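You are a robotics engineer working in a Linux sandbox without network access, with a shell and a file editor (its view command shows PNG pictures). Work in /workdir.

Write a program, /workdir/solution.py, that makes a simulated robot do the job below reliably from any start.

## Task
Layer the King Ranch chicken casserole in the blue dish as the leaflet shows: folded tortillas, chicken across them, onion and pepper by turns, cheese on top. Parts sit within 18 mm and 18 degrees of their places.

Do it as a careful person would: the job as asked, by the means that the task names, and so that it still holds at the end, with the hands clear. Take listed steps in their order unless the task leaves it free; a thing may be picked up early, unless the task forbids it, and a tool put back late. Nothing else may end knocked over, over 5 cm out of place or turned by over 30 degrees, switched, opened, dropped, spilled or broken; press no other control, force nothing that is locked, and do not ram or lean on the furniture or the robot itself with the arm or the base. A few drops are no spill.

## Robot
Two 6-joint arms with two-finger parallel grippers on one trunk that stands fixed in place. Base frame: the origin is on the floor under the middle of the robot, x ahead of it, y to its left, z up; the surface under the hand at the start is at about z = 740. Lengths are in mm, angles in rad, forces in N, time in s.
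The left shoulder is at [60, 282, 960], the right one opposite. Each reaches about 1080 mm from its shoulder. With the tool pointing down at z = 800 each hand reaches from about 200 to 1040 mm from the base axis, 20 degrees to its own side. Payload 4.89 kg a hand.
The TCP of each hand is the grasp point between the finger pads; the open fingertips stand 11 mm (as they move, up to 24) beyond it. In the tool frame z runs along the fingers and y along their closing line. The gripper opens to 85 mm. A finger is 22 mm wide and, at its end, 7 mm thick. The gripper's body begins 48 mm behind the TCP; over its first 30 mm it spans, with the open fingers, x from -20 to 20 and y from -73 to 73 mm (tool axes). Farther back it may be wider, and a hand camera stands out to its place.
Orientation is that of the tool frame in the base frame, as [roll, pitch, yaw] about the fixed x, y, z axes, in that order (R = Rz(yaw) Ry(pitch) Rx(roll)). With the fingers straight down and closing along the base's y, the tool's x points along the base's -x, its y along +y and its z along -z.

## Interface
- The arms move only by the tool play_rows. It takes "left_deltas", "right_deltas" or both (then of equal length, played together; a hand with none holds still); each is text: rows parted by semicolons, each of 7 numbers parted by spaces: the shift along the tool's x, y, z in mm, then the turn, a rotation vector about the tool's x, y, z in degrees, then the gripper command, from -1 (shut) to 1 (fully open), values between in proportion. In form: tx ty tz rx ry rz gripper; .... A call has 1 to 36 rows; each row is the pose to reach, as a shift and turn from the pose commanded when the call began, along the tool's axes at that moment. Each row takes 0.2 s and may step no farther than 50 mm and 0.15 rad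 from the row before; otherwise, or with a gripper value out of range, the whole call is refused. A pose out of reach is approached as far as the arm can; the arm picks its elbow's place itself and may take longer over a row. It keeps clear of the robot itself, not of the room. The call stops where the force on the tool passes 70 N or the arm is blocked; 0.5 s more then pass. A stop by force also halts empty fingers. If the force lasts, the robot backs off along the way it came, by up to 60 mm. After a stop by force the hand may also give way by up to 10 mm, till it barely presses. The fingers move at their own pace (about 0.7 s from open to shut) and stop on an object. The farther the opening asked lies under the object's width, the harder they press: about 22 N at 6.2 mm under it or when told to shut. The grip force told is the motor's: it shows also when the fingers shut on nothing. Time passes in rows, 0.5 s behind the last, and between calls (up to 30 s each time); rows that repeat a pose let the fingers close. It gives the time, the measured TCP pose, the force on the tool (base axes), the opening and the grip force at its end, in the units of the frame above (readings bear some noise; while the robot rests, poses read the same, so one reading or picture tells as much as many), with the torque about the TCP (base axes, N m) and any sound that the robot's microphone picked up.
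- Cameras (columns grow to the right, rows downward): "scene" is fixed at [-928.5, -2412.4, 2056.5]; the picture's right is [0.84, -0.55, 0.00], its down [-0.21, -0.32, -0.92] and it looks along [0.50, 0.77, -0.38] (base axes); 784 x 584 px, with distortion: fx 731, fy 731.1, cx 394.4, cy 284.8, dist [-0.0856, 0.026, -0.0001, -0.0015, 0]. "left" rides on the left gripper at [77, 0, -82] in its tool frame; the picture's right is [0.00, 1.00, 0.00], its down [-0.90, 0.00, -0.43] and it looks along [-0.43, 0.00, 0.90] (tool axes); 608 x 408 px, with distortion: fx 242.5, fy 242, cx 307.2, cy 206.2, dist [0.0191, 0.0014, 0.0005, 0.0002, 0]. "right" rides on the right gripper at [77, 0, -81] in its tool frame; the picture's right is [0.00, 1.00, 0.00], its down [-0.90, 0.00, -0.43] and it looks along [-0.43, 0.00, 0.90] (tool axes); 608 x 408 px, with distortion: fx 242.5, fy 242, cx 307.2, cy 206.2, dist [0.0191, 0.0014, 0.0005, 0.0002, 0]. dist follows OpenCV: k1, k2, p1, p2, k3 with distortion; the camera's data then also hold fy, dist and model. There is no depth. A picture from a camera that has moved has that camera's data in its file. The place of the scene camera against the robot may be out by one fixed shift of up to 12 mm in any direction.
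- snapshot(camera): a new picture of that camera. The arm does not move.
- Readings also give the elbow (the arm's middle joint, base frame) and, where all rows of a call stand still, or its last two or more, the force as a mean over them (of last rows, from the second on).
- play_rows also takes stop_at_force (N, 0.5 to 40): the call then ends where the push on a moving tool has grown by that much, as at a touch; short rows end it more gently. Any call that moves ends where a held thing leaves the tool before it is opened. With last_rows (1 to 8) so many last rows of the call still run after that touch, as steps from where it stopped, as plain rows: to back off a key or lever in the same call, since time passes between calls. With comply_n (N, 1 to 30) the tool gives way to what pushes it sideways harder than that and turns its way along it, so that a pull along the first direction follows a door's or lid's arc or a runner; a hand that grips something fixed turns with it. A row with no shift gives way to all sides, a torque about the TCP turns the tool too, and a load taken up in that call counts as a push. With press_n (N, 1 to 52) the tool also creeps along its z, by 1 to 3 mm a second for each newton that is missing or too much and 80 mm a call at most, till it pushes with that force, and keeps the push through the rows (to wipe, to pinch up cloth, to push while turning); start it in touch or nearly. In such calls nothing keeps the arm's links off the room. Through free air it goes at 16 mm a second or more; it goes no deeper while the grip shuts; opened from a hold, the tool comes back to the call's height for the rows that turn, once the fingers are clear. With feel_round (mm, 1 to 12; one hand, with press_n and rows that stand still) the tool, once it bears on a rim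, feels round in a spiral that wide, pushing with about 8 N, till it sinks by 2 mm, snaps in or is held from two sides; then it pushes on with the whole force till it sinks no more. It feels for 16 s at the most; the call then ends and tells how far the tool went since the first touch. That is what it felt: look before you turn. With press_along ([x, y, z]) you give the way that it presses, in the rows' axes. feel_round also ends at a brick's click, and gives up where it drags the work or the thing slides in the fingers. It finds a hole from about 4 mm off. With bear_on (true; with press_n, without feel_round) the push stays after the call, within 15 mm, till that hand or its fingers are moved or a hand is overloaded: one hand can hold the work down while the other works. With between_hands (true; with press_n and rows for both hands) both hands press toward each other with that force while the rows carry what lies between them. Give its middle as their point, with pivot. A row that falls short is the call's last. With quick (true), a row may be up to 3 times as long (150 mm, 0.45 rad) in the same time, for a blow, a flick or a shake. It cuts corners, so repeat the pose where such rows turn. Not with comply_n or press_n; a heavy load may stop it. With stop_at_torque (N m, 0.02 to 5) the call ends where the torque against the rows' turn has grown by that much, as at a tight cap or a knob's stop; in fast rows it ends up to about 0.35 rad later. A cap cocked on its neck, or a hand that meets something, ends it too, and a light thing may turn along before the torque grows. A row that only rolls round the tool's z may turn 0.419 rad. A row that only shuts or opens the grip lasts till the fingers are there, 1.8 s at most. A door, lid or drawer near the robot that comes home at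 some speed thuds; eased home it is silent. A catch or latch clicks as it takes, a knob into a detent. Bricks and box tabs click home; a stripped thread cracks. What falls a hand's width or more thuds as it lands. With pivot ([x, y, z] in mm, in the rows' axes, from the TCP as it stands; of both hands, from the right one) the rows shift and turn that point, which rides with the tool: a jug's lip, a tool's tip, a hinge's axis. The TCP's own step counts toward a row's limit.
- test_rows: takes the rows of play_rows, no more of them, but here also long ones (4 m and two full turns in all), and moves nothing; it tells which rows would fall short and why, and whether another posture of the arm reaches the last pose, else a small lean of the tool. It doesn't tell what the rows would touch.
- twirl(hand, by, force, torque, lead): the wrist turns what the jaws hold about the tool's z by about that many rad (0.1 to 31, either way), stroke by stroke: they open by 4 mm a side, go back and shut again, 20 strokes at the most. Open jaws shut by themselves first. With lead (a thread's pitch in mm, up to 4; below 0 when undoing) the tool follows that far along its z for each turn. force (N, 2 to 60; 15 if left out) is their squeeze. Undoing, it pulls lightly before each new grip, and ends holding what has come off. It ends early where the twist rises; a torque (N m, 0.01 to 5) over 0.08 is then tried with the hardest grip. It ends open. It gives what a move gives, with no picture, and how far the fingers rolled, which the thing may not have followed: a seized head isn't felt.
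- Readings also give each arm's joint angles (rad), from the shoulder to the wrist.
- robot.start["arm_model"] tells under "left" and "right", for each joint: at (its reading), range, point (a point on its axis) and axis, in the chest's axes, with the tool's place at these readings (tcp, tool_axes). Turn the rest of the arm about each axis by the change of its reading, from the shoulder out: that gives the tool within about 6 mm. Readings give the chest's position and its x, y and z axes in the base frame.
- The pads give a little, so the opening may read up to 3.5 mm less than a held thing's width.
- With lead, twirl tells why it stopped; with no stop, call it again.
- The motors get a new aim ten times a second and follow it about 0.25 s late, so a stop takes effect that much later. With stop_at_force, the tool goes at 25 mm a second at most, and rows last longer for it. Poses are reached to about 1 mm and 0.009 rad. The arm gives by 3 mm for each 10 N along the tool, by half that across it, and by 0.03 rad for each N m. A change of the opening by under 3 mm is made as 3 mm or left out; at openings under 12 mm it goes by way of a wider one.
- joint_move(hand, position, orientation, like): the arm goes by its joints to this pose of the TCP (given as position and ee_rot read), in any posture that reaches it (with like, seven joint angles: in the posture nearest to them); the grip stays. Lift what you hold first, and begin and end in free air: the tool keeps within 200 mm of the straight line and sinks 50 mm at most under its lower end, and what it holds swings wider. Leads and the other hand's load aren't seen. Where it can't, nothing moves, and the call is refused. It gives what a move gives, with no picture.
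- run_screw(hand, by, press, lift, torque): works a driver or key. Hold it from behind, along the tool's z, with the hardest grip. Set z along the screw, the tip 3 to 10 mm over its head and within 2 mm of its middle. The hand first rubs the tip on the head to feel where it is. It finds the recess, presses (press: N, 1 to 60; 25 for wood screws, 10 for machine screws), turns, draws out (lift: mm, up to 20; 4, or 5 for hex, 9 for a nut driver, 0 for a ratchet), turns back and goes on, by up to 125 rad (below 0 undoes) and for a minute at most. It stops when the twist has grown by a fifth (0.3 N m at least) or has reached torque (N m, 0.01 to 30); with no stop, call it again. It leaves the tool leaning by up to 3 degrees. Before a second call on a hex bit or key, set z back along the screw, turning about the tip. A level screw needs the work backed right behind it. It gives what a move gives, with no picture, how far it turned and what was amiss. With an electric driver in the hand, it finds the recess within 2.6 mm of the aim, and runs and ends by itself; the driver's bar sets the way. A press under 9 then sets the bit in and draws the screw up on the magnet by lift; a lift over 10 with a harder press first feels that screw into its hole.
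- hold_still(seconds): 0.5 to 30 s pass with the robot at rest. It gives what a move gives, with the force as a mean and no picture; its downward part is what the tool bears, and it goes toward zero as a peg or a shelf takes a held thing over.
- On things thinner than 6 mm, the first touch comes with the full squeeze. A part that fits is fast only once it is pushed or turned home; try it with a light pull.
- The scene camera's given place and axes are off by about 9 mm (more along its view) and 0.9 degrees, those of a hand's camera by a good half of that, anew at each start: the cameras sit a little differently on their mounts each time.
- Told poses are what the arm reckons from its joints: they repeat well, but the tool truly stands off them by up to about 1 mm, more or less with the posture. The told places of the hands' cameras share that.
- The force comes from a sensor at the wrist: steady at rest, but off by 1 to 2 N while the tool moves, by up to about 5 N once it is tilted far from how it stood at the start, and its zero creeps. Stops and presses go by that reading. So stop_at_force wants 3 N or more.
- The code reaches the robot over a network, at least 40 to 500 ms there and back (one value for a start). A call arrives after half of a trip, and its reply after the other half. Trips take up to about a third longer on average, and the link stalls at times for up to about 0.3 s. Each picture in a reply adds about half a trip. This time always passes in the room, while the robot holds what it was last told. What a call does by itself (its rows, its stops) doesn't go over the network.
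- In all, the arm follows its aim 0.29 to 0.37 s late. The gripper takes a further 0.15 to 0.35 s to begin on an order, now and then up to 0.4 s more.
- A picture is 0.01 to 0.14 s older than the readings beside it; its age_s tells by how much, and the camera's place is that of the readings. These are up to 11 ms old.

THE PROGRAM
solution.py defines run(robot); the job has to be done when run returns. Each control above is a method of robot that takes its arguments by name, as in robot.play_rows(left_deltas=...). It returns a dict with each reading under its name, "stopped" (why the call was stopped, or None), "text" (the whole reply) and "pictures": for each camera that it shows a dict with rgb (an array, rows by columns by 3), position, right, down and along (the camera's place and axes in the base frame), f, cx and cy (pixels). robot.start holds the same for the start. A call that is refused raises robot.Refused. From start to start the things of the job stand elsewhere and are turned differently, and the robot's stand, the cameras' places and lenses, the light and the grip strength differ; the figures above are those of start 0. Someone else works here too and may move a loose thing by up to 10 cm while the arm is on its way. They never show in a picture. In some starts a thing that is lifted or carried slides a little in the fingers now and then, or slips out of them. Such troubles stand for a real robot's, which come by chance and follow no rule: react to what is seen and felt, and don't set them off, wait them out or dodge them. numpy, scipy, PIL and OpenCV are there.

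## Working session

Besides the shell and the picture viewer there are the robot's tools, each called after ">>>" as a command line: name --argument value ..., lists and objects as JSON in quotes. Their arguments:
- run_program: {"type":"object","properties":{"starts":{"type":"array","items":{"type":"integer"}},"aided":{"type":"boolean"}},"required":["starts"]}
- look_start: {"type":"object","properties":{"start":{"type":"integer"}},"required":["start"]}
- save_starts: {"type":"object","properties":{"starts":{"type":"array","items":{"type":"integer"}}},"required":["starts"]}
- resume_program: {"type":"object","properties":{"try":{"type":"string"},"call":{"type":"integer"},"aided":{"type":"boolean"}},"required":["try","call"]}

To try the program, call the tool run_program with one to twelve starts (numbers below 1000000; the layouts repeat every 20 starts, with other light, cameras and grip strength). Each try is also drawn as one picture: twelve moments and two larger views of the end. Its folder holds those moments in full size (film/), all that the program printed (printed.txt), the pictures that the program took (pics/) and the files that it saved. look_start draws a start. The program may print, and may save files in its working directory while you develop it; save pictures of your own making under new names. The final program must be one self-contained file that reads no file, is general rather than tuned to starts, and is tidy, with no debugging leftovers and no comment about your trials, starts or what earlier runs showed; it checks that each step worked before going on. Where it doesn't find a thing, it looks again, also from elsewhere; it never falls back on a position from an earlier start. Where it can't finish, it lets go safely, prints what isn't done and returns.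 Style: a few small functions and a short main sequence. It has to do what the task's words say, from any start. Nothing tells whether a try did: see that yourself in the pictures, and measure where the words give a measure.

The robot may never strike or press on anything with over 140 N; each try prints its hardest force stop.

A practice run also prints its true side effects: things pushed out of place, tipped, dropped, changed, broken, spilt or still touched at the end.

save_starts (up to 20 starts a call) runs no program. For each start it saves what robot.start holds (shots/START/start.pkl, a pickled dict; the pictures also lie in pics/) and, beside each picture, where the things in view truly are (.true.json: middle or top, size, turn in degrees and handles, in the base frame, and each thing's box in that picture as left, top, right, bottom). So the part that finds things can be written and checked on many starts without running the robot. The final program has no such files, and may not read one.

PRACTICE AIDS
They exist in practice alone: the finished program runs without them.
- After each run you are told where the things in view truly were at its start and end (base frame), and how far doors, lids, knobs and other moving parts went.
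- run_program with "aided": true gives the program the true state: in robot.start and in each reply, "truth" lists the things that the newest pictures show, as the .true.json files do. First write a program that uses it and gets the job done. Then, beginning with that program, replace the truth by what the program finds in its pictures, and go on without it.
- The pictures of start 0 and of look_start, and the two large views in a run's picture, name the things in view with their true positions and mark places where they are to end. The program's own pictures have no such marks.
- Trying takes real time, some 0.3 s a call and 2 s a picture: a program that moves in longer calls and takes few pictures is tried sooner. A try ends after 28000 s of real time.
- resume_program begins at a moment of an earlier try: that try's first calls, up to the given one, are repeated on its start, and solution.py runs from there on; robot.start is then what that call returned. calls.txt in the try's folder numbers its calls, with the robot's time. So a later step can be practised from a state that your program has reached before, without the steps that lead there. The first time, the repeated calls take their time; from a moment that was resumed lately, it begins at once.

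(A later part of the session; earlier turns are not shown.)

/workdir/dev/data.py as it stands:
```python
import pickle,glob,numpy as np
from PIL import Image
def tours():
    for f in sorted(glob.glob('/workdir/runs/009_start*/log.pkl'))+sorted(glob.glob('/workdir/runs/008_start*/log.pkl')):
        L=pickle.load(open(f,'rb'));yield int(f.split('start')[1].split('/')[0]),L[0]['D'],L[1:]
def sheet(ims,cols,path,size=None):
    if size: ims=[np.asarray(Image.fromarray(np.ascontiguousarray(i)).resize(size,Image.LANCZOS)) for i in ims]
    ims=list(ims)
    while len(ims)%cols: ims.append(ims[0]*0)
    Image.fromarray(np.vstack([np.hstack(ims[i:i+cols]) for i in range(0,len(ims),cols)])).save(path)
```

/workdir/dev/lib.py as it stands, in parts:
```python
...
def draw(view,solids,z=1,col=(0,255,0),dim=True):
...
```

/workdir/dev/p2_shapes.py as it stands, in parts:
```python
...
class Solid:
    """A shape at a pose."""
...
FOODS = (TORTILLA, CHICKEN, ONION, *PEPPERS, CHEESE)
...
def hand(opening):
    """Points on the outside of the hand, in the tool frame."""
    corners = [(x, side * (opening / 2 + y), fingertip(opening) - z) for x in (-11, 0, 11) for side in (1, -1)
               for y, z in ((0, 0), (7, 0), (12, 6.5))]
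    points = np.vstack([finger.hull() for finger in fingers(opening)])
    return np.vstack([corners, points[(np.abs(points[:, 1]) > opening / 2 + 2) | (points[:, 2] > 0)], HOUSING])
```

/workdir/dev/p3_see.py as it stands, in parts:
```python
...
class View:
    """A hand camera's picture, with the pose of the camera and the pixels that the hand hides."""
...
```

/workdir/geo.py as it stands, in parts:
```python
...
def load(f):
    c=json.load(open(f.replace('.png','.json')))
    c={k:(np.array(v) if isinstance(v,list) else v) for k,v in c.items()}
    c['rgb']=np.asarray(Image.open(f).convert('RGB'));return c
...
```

```bash
cd /workdir/dev; cat p7_work.py debug.py lib.py; cat ../tools_truth.py
```

```text
# ---------------------------------------------------------------- the work

CLOSE = ((-35, 60, 195, 0), (-35, -60, 195, 0), (-105, 0, 195, 0))
HIGH = ((-70, 0, 330, 0),)
ROUND_DISH = ((-50, 0, 310, 0), (-75, -35, 350, 80), (-75, 35, 350, -80))
INTO_DISH = ((-50, 55, 225, 0), (-50, -55, 225, 0))
BOARD_TO_WALL = 630
SQUEEZE = 4.0


def turns(place):
    """The poses in which a part fills a place: chicken and cheese may lie either way round."""
    return [place.pose, place.pose @ pose(yaw=180)] if place.shape in (CHICKEN, CHEESE) else [place.pose]


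def miss(part, place):
    """How far a part is from a place: the larger of millimetres and degrees."""
    if part.shape is not place.shape:
        return np.inf
    errors = [untwist(np.linalg.inv(at) @ part.pose) for at in turns(place)]
    return min(max(np.linalg.norm(error[:3]), np.linalg.norm(error[3:])) for error in errors)


class Kitchen:
    """The robot's arms and what is known of the things on the table."""

    def __init__(self, robot):
        self.arms = Arm(robot, "right"), Arm(robot, "left")
        self.busy = self.arms[1]
        self.dish, self.fixed, self.parts, self.done, self.mishaps = None, [], [], [], []

    def use(self, arm):
        """Make room for this arm."""
        if arm is not self.busy:
            self.busy.travel(self.busy.rest)
        self.busy = arm
        return arm

    def find_dish(self):
        for x, y in product((630, 430, 830), (40, -260, 300)):
            arm = self.use(self.arms[y > 100])
            for view in arm.look((x, y, TABLE), ((-85, 0, 420, 0),)):
                rim = TABLE + BOARD.height + DISH.height
                for _, guess in scan(view, [DISH], (250, -600, rim), (1100, 700, rim))[:3]:
                    dish, sure = fit(Solid(DISH, guess.pose @ pose((0, 0, -DISH.height / 2))), [view], [],
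                                     (30, 30, 10, 1, 1, 10), (20, 14, 9, 6, 4))
                    if sure > 0.5:
                        return pose((*dish.centre[:2], rim - DISH.height), wrap(2 * heading(dish.pose[:3, 0])) / 2)
        raise Stuck("the blue dish was not found")

    def sweep(self, arm, xs, ys):
        return [view for x in xs for y in (ys if x == xs[0] else ys[::-1])
                for view in arm.look(carry(self.dish, np.array([x, arm.sign * y, 8.0])), HIGH)]

    def get_ready(self):
        """Find the dish, true up both cameras on it, and find the leaflet and the parts."""
        self.dish, seen = self.find_dish(), []
        self.arms[1].wall = self.dish[1, 3] + BOARD_TO_WALL
        for arm in self.arms:
            views = self.use(arm).look(self.dish[:3, 3], ROUND_DISH) + self.sweep(arm, (190, -40), (0, 300))
            dish, arm.correction, sure = calibrate(views, self.dish)
            if sure < 0.7:
                raise Stuck(f"the {arm.side} camera does not show the dish clearly")
            if not seen:
                self.dish, self.fixed = dish, furniture(dish)
            arm.bias = dish[:3, 3] - self.dish[:3, 3]
            arm.pose[:3, 3] -= arm.bias
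            for view in views:
                view.pose = pose(-arm.bias) @ view.told @ arm.correction
            arm.cast = views[0].colour(self.fixed[1])
            for view in views:
                view.cast = arm.cast
            seen += views
        self.fixed.append(find_leaflet(seen, self.dish))
        self.note(seen, self.dish[:3, 3], 600)

    def note(self, views, middle, radius):
        """Bring the list of loose parts up to date with what the views show round a point."""
        x, y, z = self.dish[:3, 3] + (0, 0, 9)
        low = np.r_[np.maximum(middle[:2] - radius, (x - 300, y - 600)), z]
        high = np.r_[np.minimum(middle[:2] + radius, (x + 380, y + 600)), z]
        found = [part for part in find(views, low, high, self.fixed) if not self.in_dish(part)]

        def gone(old):
            searched = np.all((old.centre > low + 60)[:2] & (old.centre < high - 60)[:2]) and not self.in_dish(old)
            return (any(overlap(old, part) for part in found)
                    or searched and any(Edges(view, old, 3, self.fixed[:1]).share > 0.85 for view in views))

        self.parts = [old for old in self.parts if not gone(old)] + found
        return found

    def in_dish(self, part):
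        return np.all(np.abs(carry(np.linalg.inv(self.dish), part.centre)[:2]) < DISH.extent[:2])

    def obstacles(self, without=None):
        return self.fixed + self.done + [part for part in self.parts if part is not without]

    def search(self, again):
        """Look over the whole table afresh, from other places each time."""
        for arm in sorted(self.arms, key=lambda arm: arm is not self.busy):
            xs, ys = ((200, -100), (40, 330)) if again % 2 else ((260, 60, -160), (140, 430))
            self.note(self.sweep(self.use(arm), xs, ys), self.dish[:3, 3], 600)

    def plan(self, parts, arms, place):
        """The best (part, arm, grasp) for a place; failing that, one by which to lay a part down better."""
        pairs = [(part, arm) for part in parts for arm in arms
                 if arm.sign * (part.centre[1] - self.dish[1, 3]) > -150]
        for goals in (turns(place), ()):
            best, budget = None, 45.0
            for part, arm in pairs:
                extra = 3 * (arm is not self.busy) + 3 * sum(np.linalg.norm(part.centre - at) < 30 for at in self.mishaps)
                if not goals or tilt(part.pose) < 55:
                    grasp = plan_grasp(arm, part, self.obstacles(part), goals, budget - extra)
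                    if grasp:
                        best, budget = (part, arm, grasp), grasp.cost + extra
            if best:
                return best
        return None

    def examine(self, arm, part):
        """The part as it is seen from close by; None if it is no longer there."""
        views = self.use(arm).look(part.centre, CLOSE)
        found = [new for new in self.note(views, part.centre, 190)
                 if new.shape is part.shape and np.linalg.norm(new.centre - part.centre) < 35]
        if not found:
            self.note(arm.look(part.centre, HIGH), part.centre, 300)
        return found[0] if found else None

    def pick(self, arm, part, grasp):
        """Take the part and lift it; False if that did not work."""
        above = grasp.tool @ pose((0, 0, -40))
        arm.asked = grasp.opening
        if not arm.travel(above):
            return False
        seen, sure = fit(part, [arm.snapshot()], self.fixed[:1], (10, 10, 1, 1, 1, 10))
        self.last = sure, miss(seen, part)
        if sure < 0.5 or miss(seen, part) > 4:
            return False
        if arm.ease(grasp.tool) < 4.5:
            arm.grip(grasp.width - SQUEEZE)
        if not arm.holds():
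            arm.grip(grasp.opening)
            arm.play(line(arm.pose, above, 15))
            return False
        self.parts.remove(part)
        arm.load = Solid(part.shape, np.linalg.inv(arm.pose) @ grasp.tool @ grasp.held.pose)
        return arm.play(line(arm.pose, pose((0, 0, 25)) @ arm.pose, 9)) and arm.holds()

    def spare_places(self, shape, near, yaw):
        """Free places on the board, the best first, each with the part turned every way."""
        grid = np.array([(x, y, 7 + shape.height / 2) for x in range(-130, 140, 10) for y in range(-340, 350, 10)])
        spots = carry(self.fixed[4].pose, grid)
        things = np.vstack([solid.hull() for solid in self.fixed[:1] + self.fixed[5:] + self.parts])
        room = cKDTree(things[:, :2]).query(spots[:, :2])[0] * (self.fixed[1].gap(spots * (1, 1, 0) + (0, 0, self.fixed[1].centre[2])) > 0)
        worth = np.minimum(room, shape.extent[0] + 35) - 0.05 * np.linalg.norm(spots - near, axis=1)
        return [pose(spot, yaw + turn) for spot in spots[np.argsort(-worth)[:60:12]]
                for turn in (0, 180, 45, -45, 90, -90, 135, -135)]

    def put(self, arm, width, goals):
        """Lay the load at the first goal that there is a way to; the part as laid, or None."""
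        for goal in goals:
            release = plan_release(arm, arm.load, width, goal, self.obstacles())
            if not release:
                continue
            if not arm.travel(arm.raised(release.tool)) or not arm.holds():
                return None
            self.hover = arm.snapshot()
            short = arm.ease(release.tool)
            if not arm.holds():
                return None
            if short < 12:
                part = Solid(arm.load.shape, goal.copy())
                part.pose[:2, 3] = release.part.centre[:2]
                self.let_go(arm, width)
                return part
            arm.travel(arm.raised(arm.pose))
        return None

    def let_go(self, arm, width):
        arm.grip(round(width) + LET_GO)
        arm.load = None
        arm.play(line(arm.pose, pose((0, 0, 20)) @ arm.pose, 7) + line(pose((0, 0, 20)) @ arm.pose, arm.raised(arm.pose)))

    def inspect(self, arm):
        arm.look(self.dish[:3, 3] + (0, 0, 20), INTO_DISH)

    def bring(self, place, spare):
        """One try at bringing one of the spare parts to its place."""
        choice = self.plan(spare, self.arms, place)
        if not choice:
            return False
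        part = self.examine(choice[1], choice[0])
        choice = part and self.plan([part], [choice[1]], place)
        if not choice:
            return True
        part, arm, grasp = choice
        if self.pick(arm, part, grasp):
            goals = [] if grasp.goal is None else [grasp.goal]
            laid = self.put(arm, grasp.width, goals + self.spare_places(part.shape, part.centre, heading(place.pose[:3, 0])))
            if laid:
                self.parts.append(laid)
                if self.in_dish(laid):
                    self.inspect(arm)
                return True
        self.mishaps.append(part.centre)
        if arm.load:
            arm.load = None
            self.note(arm.look(arm.pose[:3, 3] * (1, 1, 0) + (0, 0, 763), HIGH), arm.pose[:3, 3], 300)
        return True

    def lay(self, height, layer):
        """Fill the places of one layer."""
        places = [Solid(shape, self.dish @ pose((x, y, height + shape.height / 2), yaw)) for shape, x, y, yaw in layer]
        for again in range(2 * len(places) + 6):
            placed = [part for part in self.parts if any(miss(part, place) < 13 for place in places)]
            empty = [place for place in places if not any(miss(part, place) < 13 for part in placed)]
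            if not empty:
                self.done += placed
                self.parts = [part for part in self.parts if part not in placed]
                return
            spare = [part for part in self.parts if part.shape is empty[0].shape and part not in placed]
            if not self.bring(empty[0], spare):
                self.search(again)
        raise Stuck(f"no {empty[0].shape.name} could be brought to its place")

    def finish(self):
        self.busy.travel(self.busy.rest)


def run(robot):
    kitchen = Kitchen(robot)
    try:
        kitchen.get_ready()
        for height, layer in RECIPE:
            kitchen.lay(height, layer)
    except Stuck as trouble:
        print(f"The casserole is not finished: {trouble}.")
    kitchen.finish()


# ---- development harness
import pickle, time, traceback, io
from PIL import Image
LOG=[];STATE={'tag':'','truth':None,'t':0}
np.set_printoptions(precision=1,suppress=True,linewidth=200)
KIND={'folded tortilla':TORTILLA,'chicken piece':CHICKEN,'half onion slice':ONION,'green pepper strip':GREEN_PEPPER,'red pepper strip':RED_PEPPER,'cheese slice':CHEESE}
def P(so): return None if so is None else '%s@%s y%.0f t%.0f'%(so.shape.name,so.centre-STATE.get('D',0),heading(so.pose[:3,0]),tilt(so.pose))
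def ser(parts): return [(p.shape.name,p.pose.copy()) for p in parts]
class Proxy:
    def __init__(s,r): s.r=r;s.start=r.start;s.Refused=r.Refused;s.n=0
    def play_rows(s,**k):
        o=s.r.play_rows(**k);s.n+=1;STATE['t']=o['time_s'];STATE['n']=s.n
        side='left' if 'left_deltas' in k else 'right'
        if o['stopped']: print('   STOP',s.n,STATE['tag'],o['stopped'],o[side+'_position'],o[side+'_wrist_force'],o[side+'_gripper_width'],o[side+'_gripper_force'])
        return o
    def snapshot(s,**k):
        o=s.r.snapshot(**k);s.n+=1;STATE['truth']=o.get('truth');return o
def wrapm(cls,name,after):
    f=getattr(cls,name)
    def g(self,*a,**k):
        old=STATE['tag']
        if cls is Kitchen: STATE['tag']=name
        t0=time.process_time()
        try: r=f(self,*a,**k)
        finally: STATE['tag']=old
        STATE['cpu']=time.process_time()-t0
        after(self,r,*a,**k);return r
    setattr(cls,name,g)
def snap(arm,v):
    K=STATE['K'];pic=dict(v.picture)
    LOG.append(dict(tag=STATE['tag'],n=STATE.get('n'),side=arm.side,pic=pic,T=arm.pose.copy(),w=arm.opening,corr=arm.correction,cast=arm.cast,bias=arm.bias,truth=STATE['truth'],dish=K.dish,
        load=arm.load and ser([arm.load])[0],parts=ser(K.parts),done=ser(K.done),leaflet=K.fixed[5].pose if len(K.fixed)>5 else None))
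def terr(so):
    T=[t for t in STATE['truth'] or [] if KIND.get(t['name']) is so.shape]
    if not T: return ''
    t=min(T,key=lambda t:np.linalg.norm(so.centre-t['centre']));return 'err %s tilt %s'%(so.centre-t['centre'],t['tilt'])
def ready(K,r):
    STATE['D']=K.dish[:3,3]*(1,1,0);print('dish',untwist(K.dish),'bias',K.arms[1].bias,'leaflet',K.fixed[5].centre,'parts',len(K.parts),[sum(p.shape is f for p in K.parts) for f in FOODS],'cpu %.0f'%STATE['cpu'])
wrapm(Arm,'snapshot',snap)
wrapm(Arm,'grip',lambda a,r,w:print('   grip %.1f -> %.1f %.1fN'%(w,a.opening,a.squeeze)))
wrapm(Arm,'ease',lambda a,r,g:r>1.5 and print('   ease short %.1f'%r))
wrapm(Arm,'travel',lambda a,r,g:r or print('   TRAVEL failed',a.side,g[:3,3],a.pose[:3,3],a.posture(g)))
wrapm(Kitchen,'get_ready',ready)
wrapm(Kitchen,'plan',lambda K,r,parts,arms,place:(len(arms)==1 or not r) and print('  plan',P(place),'->',r and '%s cost %.1f open %d tilt %.0f held %s %s'%(r[1].side,r[2].cost,r[2].opening,tilt(r[2].tool),r[2].held.centre,'REGRASP' if r[2].goal is None else ''),'cpu %.0f'%STATE['cpu']))
wrapm(Kitchen,'examine',lambda K,r,arm,part:print('#%d t=%.0f examine'%(STATE['n'],STATE['t']),P(r) if r else 'GONE '+P(part),r and '%.2f'%r.sure,r and terr(r)))
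wrapm(Kitchen,'pick',lambda K,r,*a:print('  pick',r,'last %.2f %.1f'%getattr(K,'last',(0,0))))
wrapm(Kitchen,'put',lambda K,r,*a:print('  put',P(r)))
wrapm(Kitchen,'search',lambda K,r,*a:print('  SEARCH',[sum(p.shape is f for p in K.parts) for f in FOODS]))
def insp(K,r,*a):
    T=[t for t in STATE['truth'] or [] if t['name'] in KIND and np.all(np.abs(np.array(t['centre'])-STATE['D'])[:2]<(95,145))]
    if T and K.parts:
        T=[t for t in T if KIND[t['name']] in [p.shape for p in K.parts if K.in_dish(p)]]
        print('  truth',' | '.join('%s %d %d %d y%d t%d'%(t['name'][:3],*np.rint(np.array(t['centre'])-STATE['D']),t['yaw'],t['tilt']) for t in T))
wrapm(Kitchen,'inspect',insp)
wrapm(Kitchen,'__init__',lambda K,r,robot:STATE.update(K=K))
_run=run
def run(robot):
    try: _run(Proxy(robot))
    except Exception: print(traceback.format_exc())
    print('END t=%.0f cpu=%.0f'%(STATE['t'],time.process_time()))
    pickle.dump(LOG,open('log.pkl','wb'))
import glob,os
for _f in sorted(glob.glob('/workdir/dev/p[0-9]_*.py')): exec(compile(open(_f).read(),_f,'exec'))
from data import *
def mk(l,corr=(np.eye(4),0)):
    T=l['T'] if 'T' in l else np.vstack([np.c_[l['R'],l['p']],[0,0,0,1]])
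    return View(l['pic'],T,l['w'],*corr)
def draw(view,solids,z=1,col=(0,255,0),dim=True):
    im=view.picture['rgb'].astype(np.float32)
    im=np.clip(im*min(2,200/np.percentile(im,97)),0,255).astype(np.uint8)
    if dim: im[view.clear==0]=im[view.clear==0]*0.7+np.array([0,0,60])
    im=cv2.resize(im,None,fx=z,fy=z,interpolation=cv2.INTER_CUBIC)
    for s in solids:
        m,_=view.silhouette(s.shape,s.pose)
        for c in cv2.findContours(m,cv2.RETR_EXTERNAL,cv2.CHAIN_APPROX_NONE)[0]:
            for p in c[::3,0]: cv2.circle(im,(int((p[0]+.5)*z),int((p[1]+.5)*z)),max(0,z-1),col,-1)
    return im[::-1,::-1].copy()
KIND={'folded tortilla':TORTILLA,'chicken piece':CHICKEN,'half onion slice':ONION,'green pepper strip':GREEN_PEPPER,'red pepper strip':RED_PEPPER,'cheese slice':CHEESE}
NAME={v:k for k,v in KIND.items()}
def tsolid(t):
    sh=KIND[t['name']]
    return Solid(sh,pose(t['centre'],t['yaw']+(90 if sh not in(CHICKEN,CHEESE) else 0)))
def alltruth(L):
    seen={}
    for l in L:
        for t in l['truth']:
            if t['name'] in KIND: seen.setdefault((t['name'],tuple(np.round(np.array(t['centre'])/1))),t)
    return list(seen.values())
np.set_printoptions(precision=1,suppress=True,linewidth=200)
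def closeups():
    C=pickle.load(open('/workdir/dev/corr.pkl','rb'))
    for s,D,L in tours():
        F=furniture(pose(D-[0,0,8]));G={}
        for l in L:
            if l['tag'][0]=='close': G.setdefault((l['side'],l['tag'][1],tuple(l['tag'][2])),[]).append(l)
        for (side,name,c),ls in G.items():
            ts=[t for t in ls[0]['truth'] if t['name']==name]
            if not ts: continue
            t=min(ts,key=lambda t:np.linalg.norm(np.subtract(t['centre'],c)))
            if np.linalg.norm(np.subtract(t['centre'],c))>5: continue
            yield s,side,t,[mk(l,C[s,side]) for l in ls],F
def crop(v,solids,centre,r=75,z=3,dim=False):
    im=draw(v,[],z,dim=dim)[::-1,::-1].copy()
    for so in solids:
        m,px=v.silhouette(so.shape,so.pose)
        for c in cv2.findContours(m,cv2.RETR_EXTERNAL,cv2.CHAIN_APPROX_NONE)[0]:
            for p in c[::3,0]: cv2.circle(im,(int((p[0]+.5)*z),int((p[1]+.5)*z)),1,(0,255,255),-1)
    u,w=(v.project(np.array(centre,float))*z).astype(int);R=r*z
    im=np.pad(im,((R,R),(R,R),(0,0)));u=np.clip(u,0,608*z);w=np.clip(w,0,408*z)
    return im[w:w+2*R,u:u+2*R][::-1,::-1].copy()
import json,sys,glob
def things(s):
    out={}
    for c in ('scene','left','right'):
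        for t in json.load(open(f'shots/{s}/pics/000_{c}.true.json'))['things']:
            out[(t['name'],tuple(t['centre']))]=t
    return sorted(out.values(),key=lambda t:t['name'])
if __name__=='__main__':
    for s in range(20):
        print('--',s)
        for t in things(s): print('  ',t['name'][:14].ljust(14),[int(v) for v in t['centre']],[int(v) for v in t['size']] if s<2 else '',t['yaw'],t['tilt'])
```

```bash
cd /workdir; cat dev/data.py; ls runs; ls runs/010_start0; cat runs/010_start0/printed.txt | head -150
```

```text
import pickle,glob,numpy as np
from PIL import Image
def tours():
    for f in sorted(glob.glob('/workdir/runs/009_start*/log.pkl'))+sorted(glob.glob('/workdir/runs/008_start*/log.pkl')):
        L=pickle.load(open(f,'rb'));yield int(f.split('start')[1].split('/')[0]),L[0]['D'],L[1:]
def sheet(ims,cols,path,size=None):
    if size: ims=[np.asarray(Image.fromarray(np.ascontiguousarray(i)).resize(size,Image.LANCZOS)) for i in ims]
    ims=list(ims)
    while len(ims)%cols: ims.append(ims[0]*0)
    Image.fromarray(np.vstack([np.hstack(ims[i:i+cols]) for i in range(0,len(ims),cols)])).save(path)
002_start1
003_start0
004_start0
005_start0
006_start0
007_start0
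008_start21
008_start23
009_start10
009_start11
009_start12
009_start13
009_start14
009_start16
009_start18
009_start2
009_start4
009_start5
009_start7
009_start9
010_start0
010_start2
010_start7
calls.txt
film
film.png
log.pkl
pics
printed.txt
solution.py
dish [580.   69.8 754.    0.    0.   -0.1] bias [-1.6 -0.9  0. ] leaflet [971.7  69.5 849.2] parts 16 [4, 4, 3, 1, 1, 3] cpu 26
#37 t=110 examine tortilla@[-15.1 304.7 759.4] y-0 t0 0.92 err [-0.1 -0.5 -1.6] tilt 0
  plan tortilla@[  0.1  96.  769. ] y-0 t0 -> left cost 9.9 open 64 tilt 0 held [-0.   0.  18.6]  cpu 1
   grip 46.0 -> 48.0 5.1N
  pick True last 0.83 0.8
   grip 55.0 -> 54.7 0.2N
  put tortilla@[  0.1  91.  769. ] y-0 t0
  truth fol 0 91 769 y-90 t0
#57 t=155 examine tortilla@[154.9 224.6 759.2] y-0 t0 0.93 err [-0.  -0.6 -1.8] tilt 0
  plan tortilla@[ -0.1 -96.  769. ] y-0 t0 -> left cost 9.9 open 64 tilt 0 held [-0.   0.  18.6]  cpu 1
   grip 46.0 -> 48.0 5.1N
  pick True last 0.84 0.8
   grip 55.0 -> 54.7 0.1N
  put tortilla@[ -0.1 -91.  769. ] y-0 t0
  truth fol 0 91 769 y-90 t0 | fol 0 -94 769 y-91 t0
#77 t=200 examine tortilla@[196.1 312.9 759.4] y179 t1 0.91 err [ 0.1 -0.3 -1.6] tilt 0
  plan tortilla@[  0.  32. 769.] y-0 t0 -> left cost 4.5 open 64 tilt 1 held [ 0.  -0.  18.6]  cpu 0
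  pick False last 0.21 4.8
#87 t=218 examine GONE tortilla@[196.1 312.9 759.4] y179 t1 None None
#93 t=229 examine tortilla@[142.3 362.2 762.4] y179 t8 0.90 err [ 0.3 -1.1  1.4] tilt 0
  plan tortilla@[  0.  32. 769.] y-0 t0 -> left cost 4.7 open 64 tilt 3 held [ 0.  -0.  16.6]  cpu 0
   grip 46.0 -> 48.0 6.8N
  pick True last 0.82 1.2
   grip 55.0 -> 55.7 0.0N
  put tortilla@[  0.  32. 769.] y-0 t0
  truth fol 0 91 769 y-90 t0 | fol 0 -94 769 y-91 t0 | fol -2 32 769 y-90 t0
#113 t=279 examine tortilla@[-14.8 224.6 759.3] y-0 t0 0.92 err [ 0.2 -0.7 -1.7] tilt 0
  plan tortilla@[ -0. -32. 769.] y-0 t0 -> left cost 12.6 open 59 tilt 5 held [-0.   0.  20.6]  cpu 1
   grip 46.0 -> 48.5 5.3N
  pick True last 0.83 0.6
   grip 55.0 -> 54.7 0.1N
  put tortilla@[ -0. -32. 769.] y-0 t0
  truth fol 0 -33 769 y-90 t0 | fol 0 91 769 y-90 t0 | fol 0 -94 769 y-91 t0 | fol -2 32 769 y-90 t0
#134 t=325 examine chicken@[  29.5 -255.5  762.9] y90 t0 1.00 err [-0.4  0.2 -0.1] tilt 0
  plan chicken@[ 34.1  62.  785. ] y90 t0 -> right cost 1.8 open 59 tilt 0 held [-0.   0.  15.4]  cpu 0
   grip 41.0 -> 43.7 6.8N
  pick True last 0.90 1.0
   grip 50.0 -> 49.9 0.0N
  put chicken@[ 34.1  62.  785. ] y90 t0
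  truth chi 34 62 785 y-91 t0
#154 t=370 examine chicken@[ 109.5 -255.4  762.9] y90 t0 1.01 err [-0.4  0.3 -0.1] tilt 0
  plan chicken@[-33.9  62.  785. ] y90 t0 -> right cost 1.8 open 59 tilt 0 held [-0.   0.  15.4]  cpu 0
   grip 41.0 -> 43.7 6.8N
  pick True last 0.90 1.1
   grip 50.0 -> 49.9 0.0N
  put chicken@[-33.9  62.  785. ] y90 t0
  truth chi 34 62 785 y-91 t0 | chi -34 62 785 y-90 t0
#174 t=416 examine chicken@[ 189.4 -255.5  762.8] y90 t0 1.01 err [-0.5  0.2 -0.2] tilt 0
  plan chicken@[ 33.9 -62.  785. ] y90 t0 -> right cost 4.5 open 54 tilt 0 held [-0.   0.  17.4]  cpu 0
   grip 41.0 -> 43.7 7.9N
  pick True last 0.90 1.2
   grip 50.0 -> 49.9 0.0N
  put chicken@[ 33.9 -62.  785. ] y90 t0
  truth chi 34 62 785 y-91 t0 | chi -34 62 785 y-90 t0 | chi 37 -64 785 y-88 t0
#194 t=459 examine chicken@[-142.9 -258.5  749. ] y81 t0 0.93 err [0.2 0.3 0. ] tilt 0
  plan chicken@[-34.1 -62.  785. ] y90 t0 -> right cost 9.8 open 59 tilt 10 held [-0.   0.  21.4]  cpu 1
   grip 41.0 -> 43.9 9.8N
  pick True last 0.86 0.8
   grip 50.0 -> 49.7 0.1N
  put chicken@[-34.1 -62.  785. ] y90 t0
  truth chi -34 -63 785 y90 t0 | chi 34 62 785 y-91 t0 | chi -34 62 785 y-90 t0 | chi 37 -64 785 y-88 t0
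#214 t=506 examine onion@[ -48.6 -302.6  760.7] y-100 t0 1.01 err [-0.6  0.1 -0.3] tilt 0
  plan onion@[  0.1  98.  801. ] y-0 t0 -> right cost 5.3 open 58 tilt 0 held [-0.   0.  17.6]  cpu 0
   grip 40.0 -> 42.5 8.2N
  pick True last 0.93 1.4
   grip 49.0 -> 48.7 0.0N
  put onion@[  0.1  90.  801. ] y-0 t0
  truth hal 1 91 801 y-90 t0
#235 t=554 examine green pepper@[-15.  417.2 756.4] y-74 t27 0.88 err [ 1.  -0.1 -1.6] tilt 27
  plan green pepper@[  0.1  49.  801. ] y-0 t0 -> left cost 5.1 open 23 tilt 22 held [-12.4   9.3  16.7]  cpu 0
   grip 5.0 -> 9.1 13.8N
  pick True last 0.92 1.7
   grip 14.0 -> 13.7 0.2N
  put green pepper@[  0.1  49.  801. ] y-0 t0
  truth hal 1 91 801 y-90 t0 | gre -2 48 801 y-93 t0
#256 t=605 examine onion@[  69.1 -367.3  762.2] y0 t7 0.95 err [-0.9  0.5  1.2] tilt 0
  plan onion@[ -0.1 -98.  801. ] y-0 t0 -> right cost 6.9 open 58 tilt 2 held [-0.   0.  17.6]  cpu 0
   grip 40.0 -> 42.7 7.2N
  pick True last 0.95 0.4
   grip 49.0 -> 49.2 0.0N
  put onion@[ -0.1 -90.  801. ] y-0 t0
  truth hal 1 91 801 y-90 t0 | hal 1 -89 801 y-91 t0 | gre -2 48 801 y-93 t0
#277 t=651 examine red pepper@[212.6 423.2 755.4] y35 t19 0.89 err [-0.3 -0.  -1.6] tilt 18
  plan red pepper@[ -0.1 -49.  801. ] y-0 t0 -> left cost 10.6 open 23 tilt 9 held [-34.4  18.5  20. ]  cpu 1
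   grip 5.0 -> 9.6 13.5N
  pick True last 0.93 1.2
   grip 14.0 -> 13.7 0.0N
  put red pepper@[  1.3 -46.9 801. ] y-0 t0
  truth hal 1 91 801 y-90 t0 | hal 1 -89 801 y-91 t0 | gre -2 48 801 y-93 t0 | red 1 -47 801 y-87 t0
#298 t=698 examine onion@[ 259.  -293.5  754.5] y98 t28 1.00 err [-1.   0.3 -2.5] tilt 29
  plan onion@[  0.   0. 801.] y-0 t0 -> right cost 7.9 open 58 tilt 18 held [-0.   0.  19.6]  cpu 0
   grip 40.0 -> 43.9 9.5N
  pick True last 1.00 0.2
   grip 49.0 -> 48.7 0.1N
  put onion@[  0.   0. 801.] y-0 t0
  truth hal 1 91 801 y-90 t0 | hal 1 -89 801 y-91 t0 | hal -1 0 801 y-90 t0 | gre -2 48 801 y-93 t0 | red 1 -47 801 y-87 t0
#318 t=742 examine cheese@[ 222.2 -122.5  758.5] y107 t0 1.00 err [-0.8  0.3 -0.5] tilt 0
  plan cheese@[  0.1  88.  813. ] y90 t0 -> right cost 0.5 open 64 tilt 0 held [-0.   0.  18.6]  cpu 0
   grip 46.0 -> 49.7 10.3N
  pick True last 0.99 1.5
   grip 55.0 -> 55.2 0.2N
  put cheese@[  0.1  88.  813. ] y90 t0
  truth che 0 87 813 y90 t0
#338 t=787 examine cheese@[182.7   4.3 758.2] y-0 t0 1.01 err [-0.3  0.1 -0.8] tilt 0
  plan cheese@[ -0.1 -88.  813. ] y90 t0 -> right cost 0.5 open 64 tilt 0 held [-0.   0.  18.6]  cpu 0
   grip 46.0 -> 49.7 9.6N
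  pick True last 0.99 0.4
   grip 55.0 -> 55.2 0.1N
  put cheese@[ -0.1 -88.  813. ] y90 t0
  truth che 0 -88 813 y-90 t0 | che 0 87 813 y90 t0
#359 t=835 examine cheese@[224.8 115.1 757.3] y30 t0 0.98 err [-0.2 -0.1 -1.7] tilt 0
  plan cheese@[  0.   0. 813.] y90 t0 -> left cost 1.9 open 64 tilt 0 held [-0.   0.  20.6]  cpu 0
   grip 46.0 -> 49.7 10.6N
  pick True last 0.97 0.4
   grip 55.0 -> 55.2 0.2N
  put cheese@[  0.   0. 813.] y90 t0
  truth che -1 1 813 y90 t0 | che 0 -88 813 y-90 t0 | che 0 87 813 y90 t0
END t=872 cpu=73
```

View /workdir/start0/pics/000_right.png

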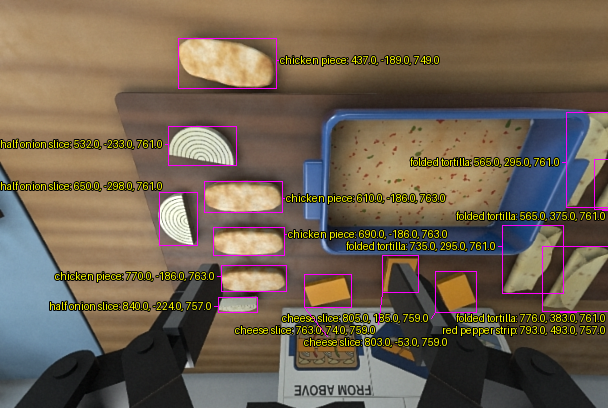

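```bash
cd /workdir/dev; cat >> lib.py <<'E'
def mv(l):
    return View(l['pic'],l['T'],min(l['w'],85),l['corr'],l['cast'],l['bias'])
FN={f.name:f for f in FOODS}
def des(ps): return [Solid(FN[n],p) for n,p in ps]
def runlog(name): return pickle.load(open('/workdir/runs/%s/log.pkl'%name,'rb'))
E
cat > /tmp/d.py <<'E'
import sys;sys.path.insert(0,'/workdir/dev')
from lib import *
L=runlog('010_start0')
ims=[]
for l in L:
    if l['tag']=='put':
        v=mv(l);s=Solid(FN[l['load'][0]],l['T']@l['load'][1]);ims.append(draw(v,[s]))
sheet(ims[::2]+ims[9:12:2]+[ims[3],ims[7]],3,'/tmp/hand.png')
ims=[]
for l in L:
    if l['tag']=='inspect':
        v=mv(l);ims.append(draw(v,[p for p in des(l['parts']) if np.all(np.abs(p.centre-l['dish'][:3,3])[:2]<(90,140))]))
sheet([ims[i] for i in (0,3,6,7,8,14,18,24,25,26,30,31)],3,'/tmp/dish.png')
E
python /tmp/d.py
```

```text
(no output)
```

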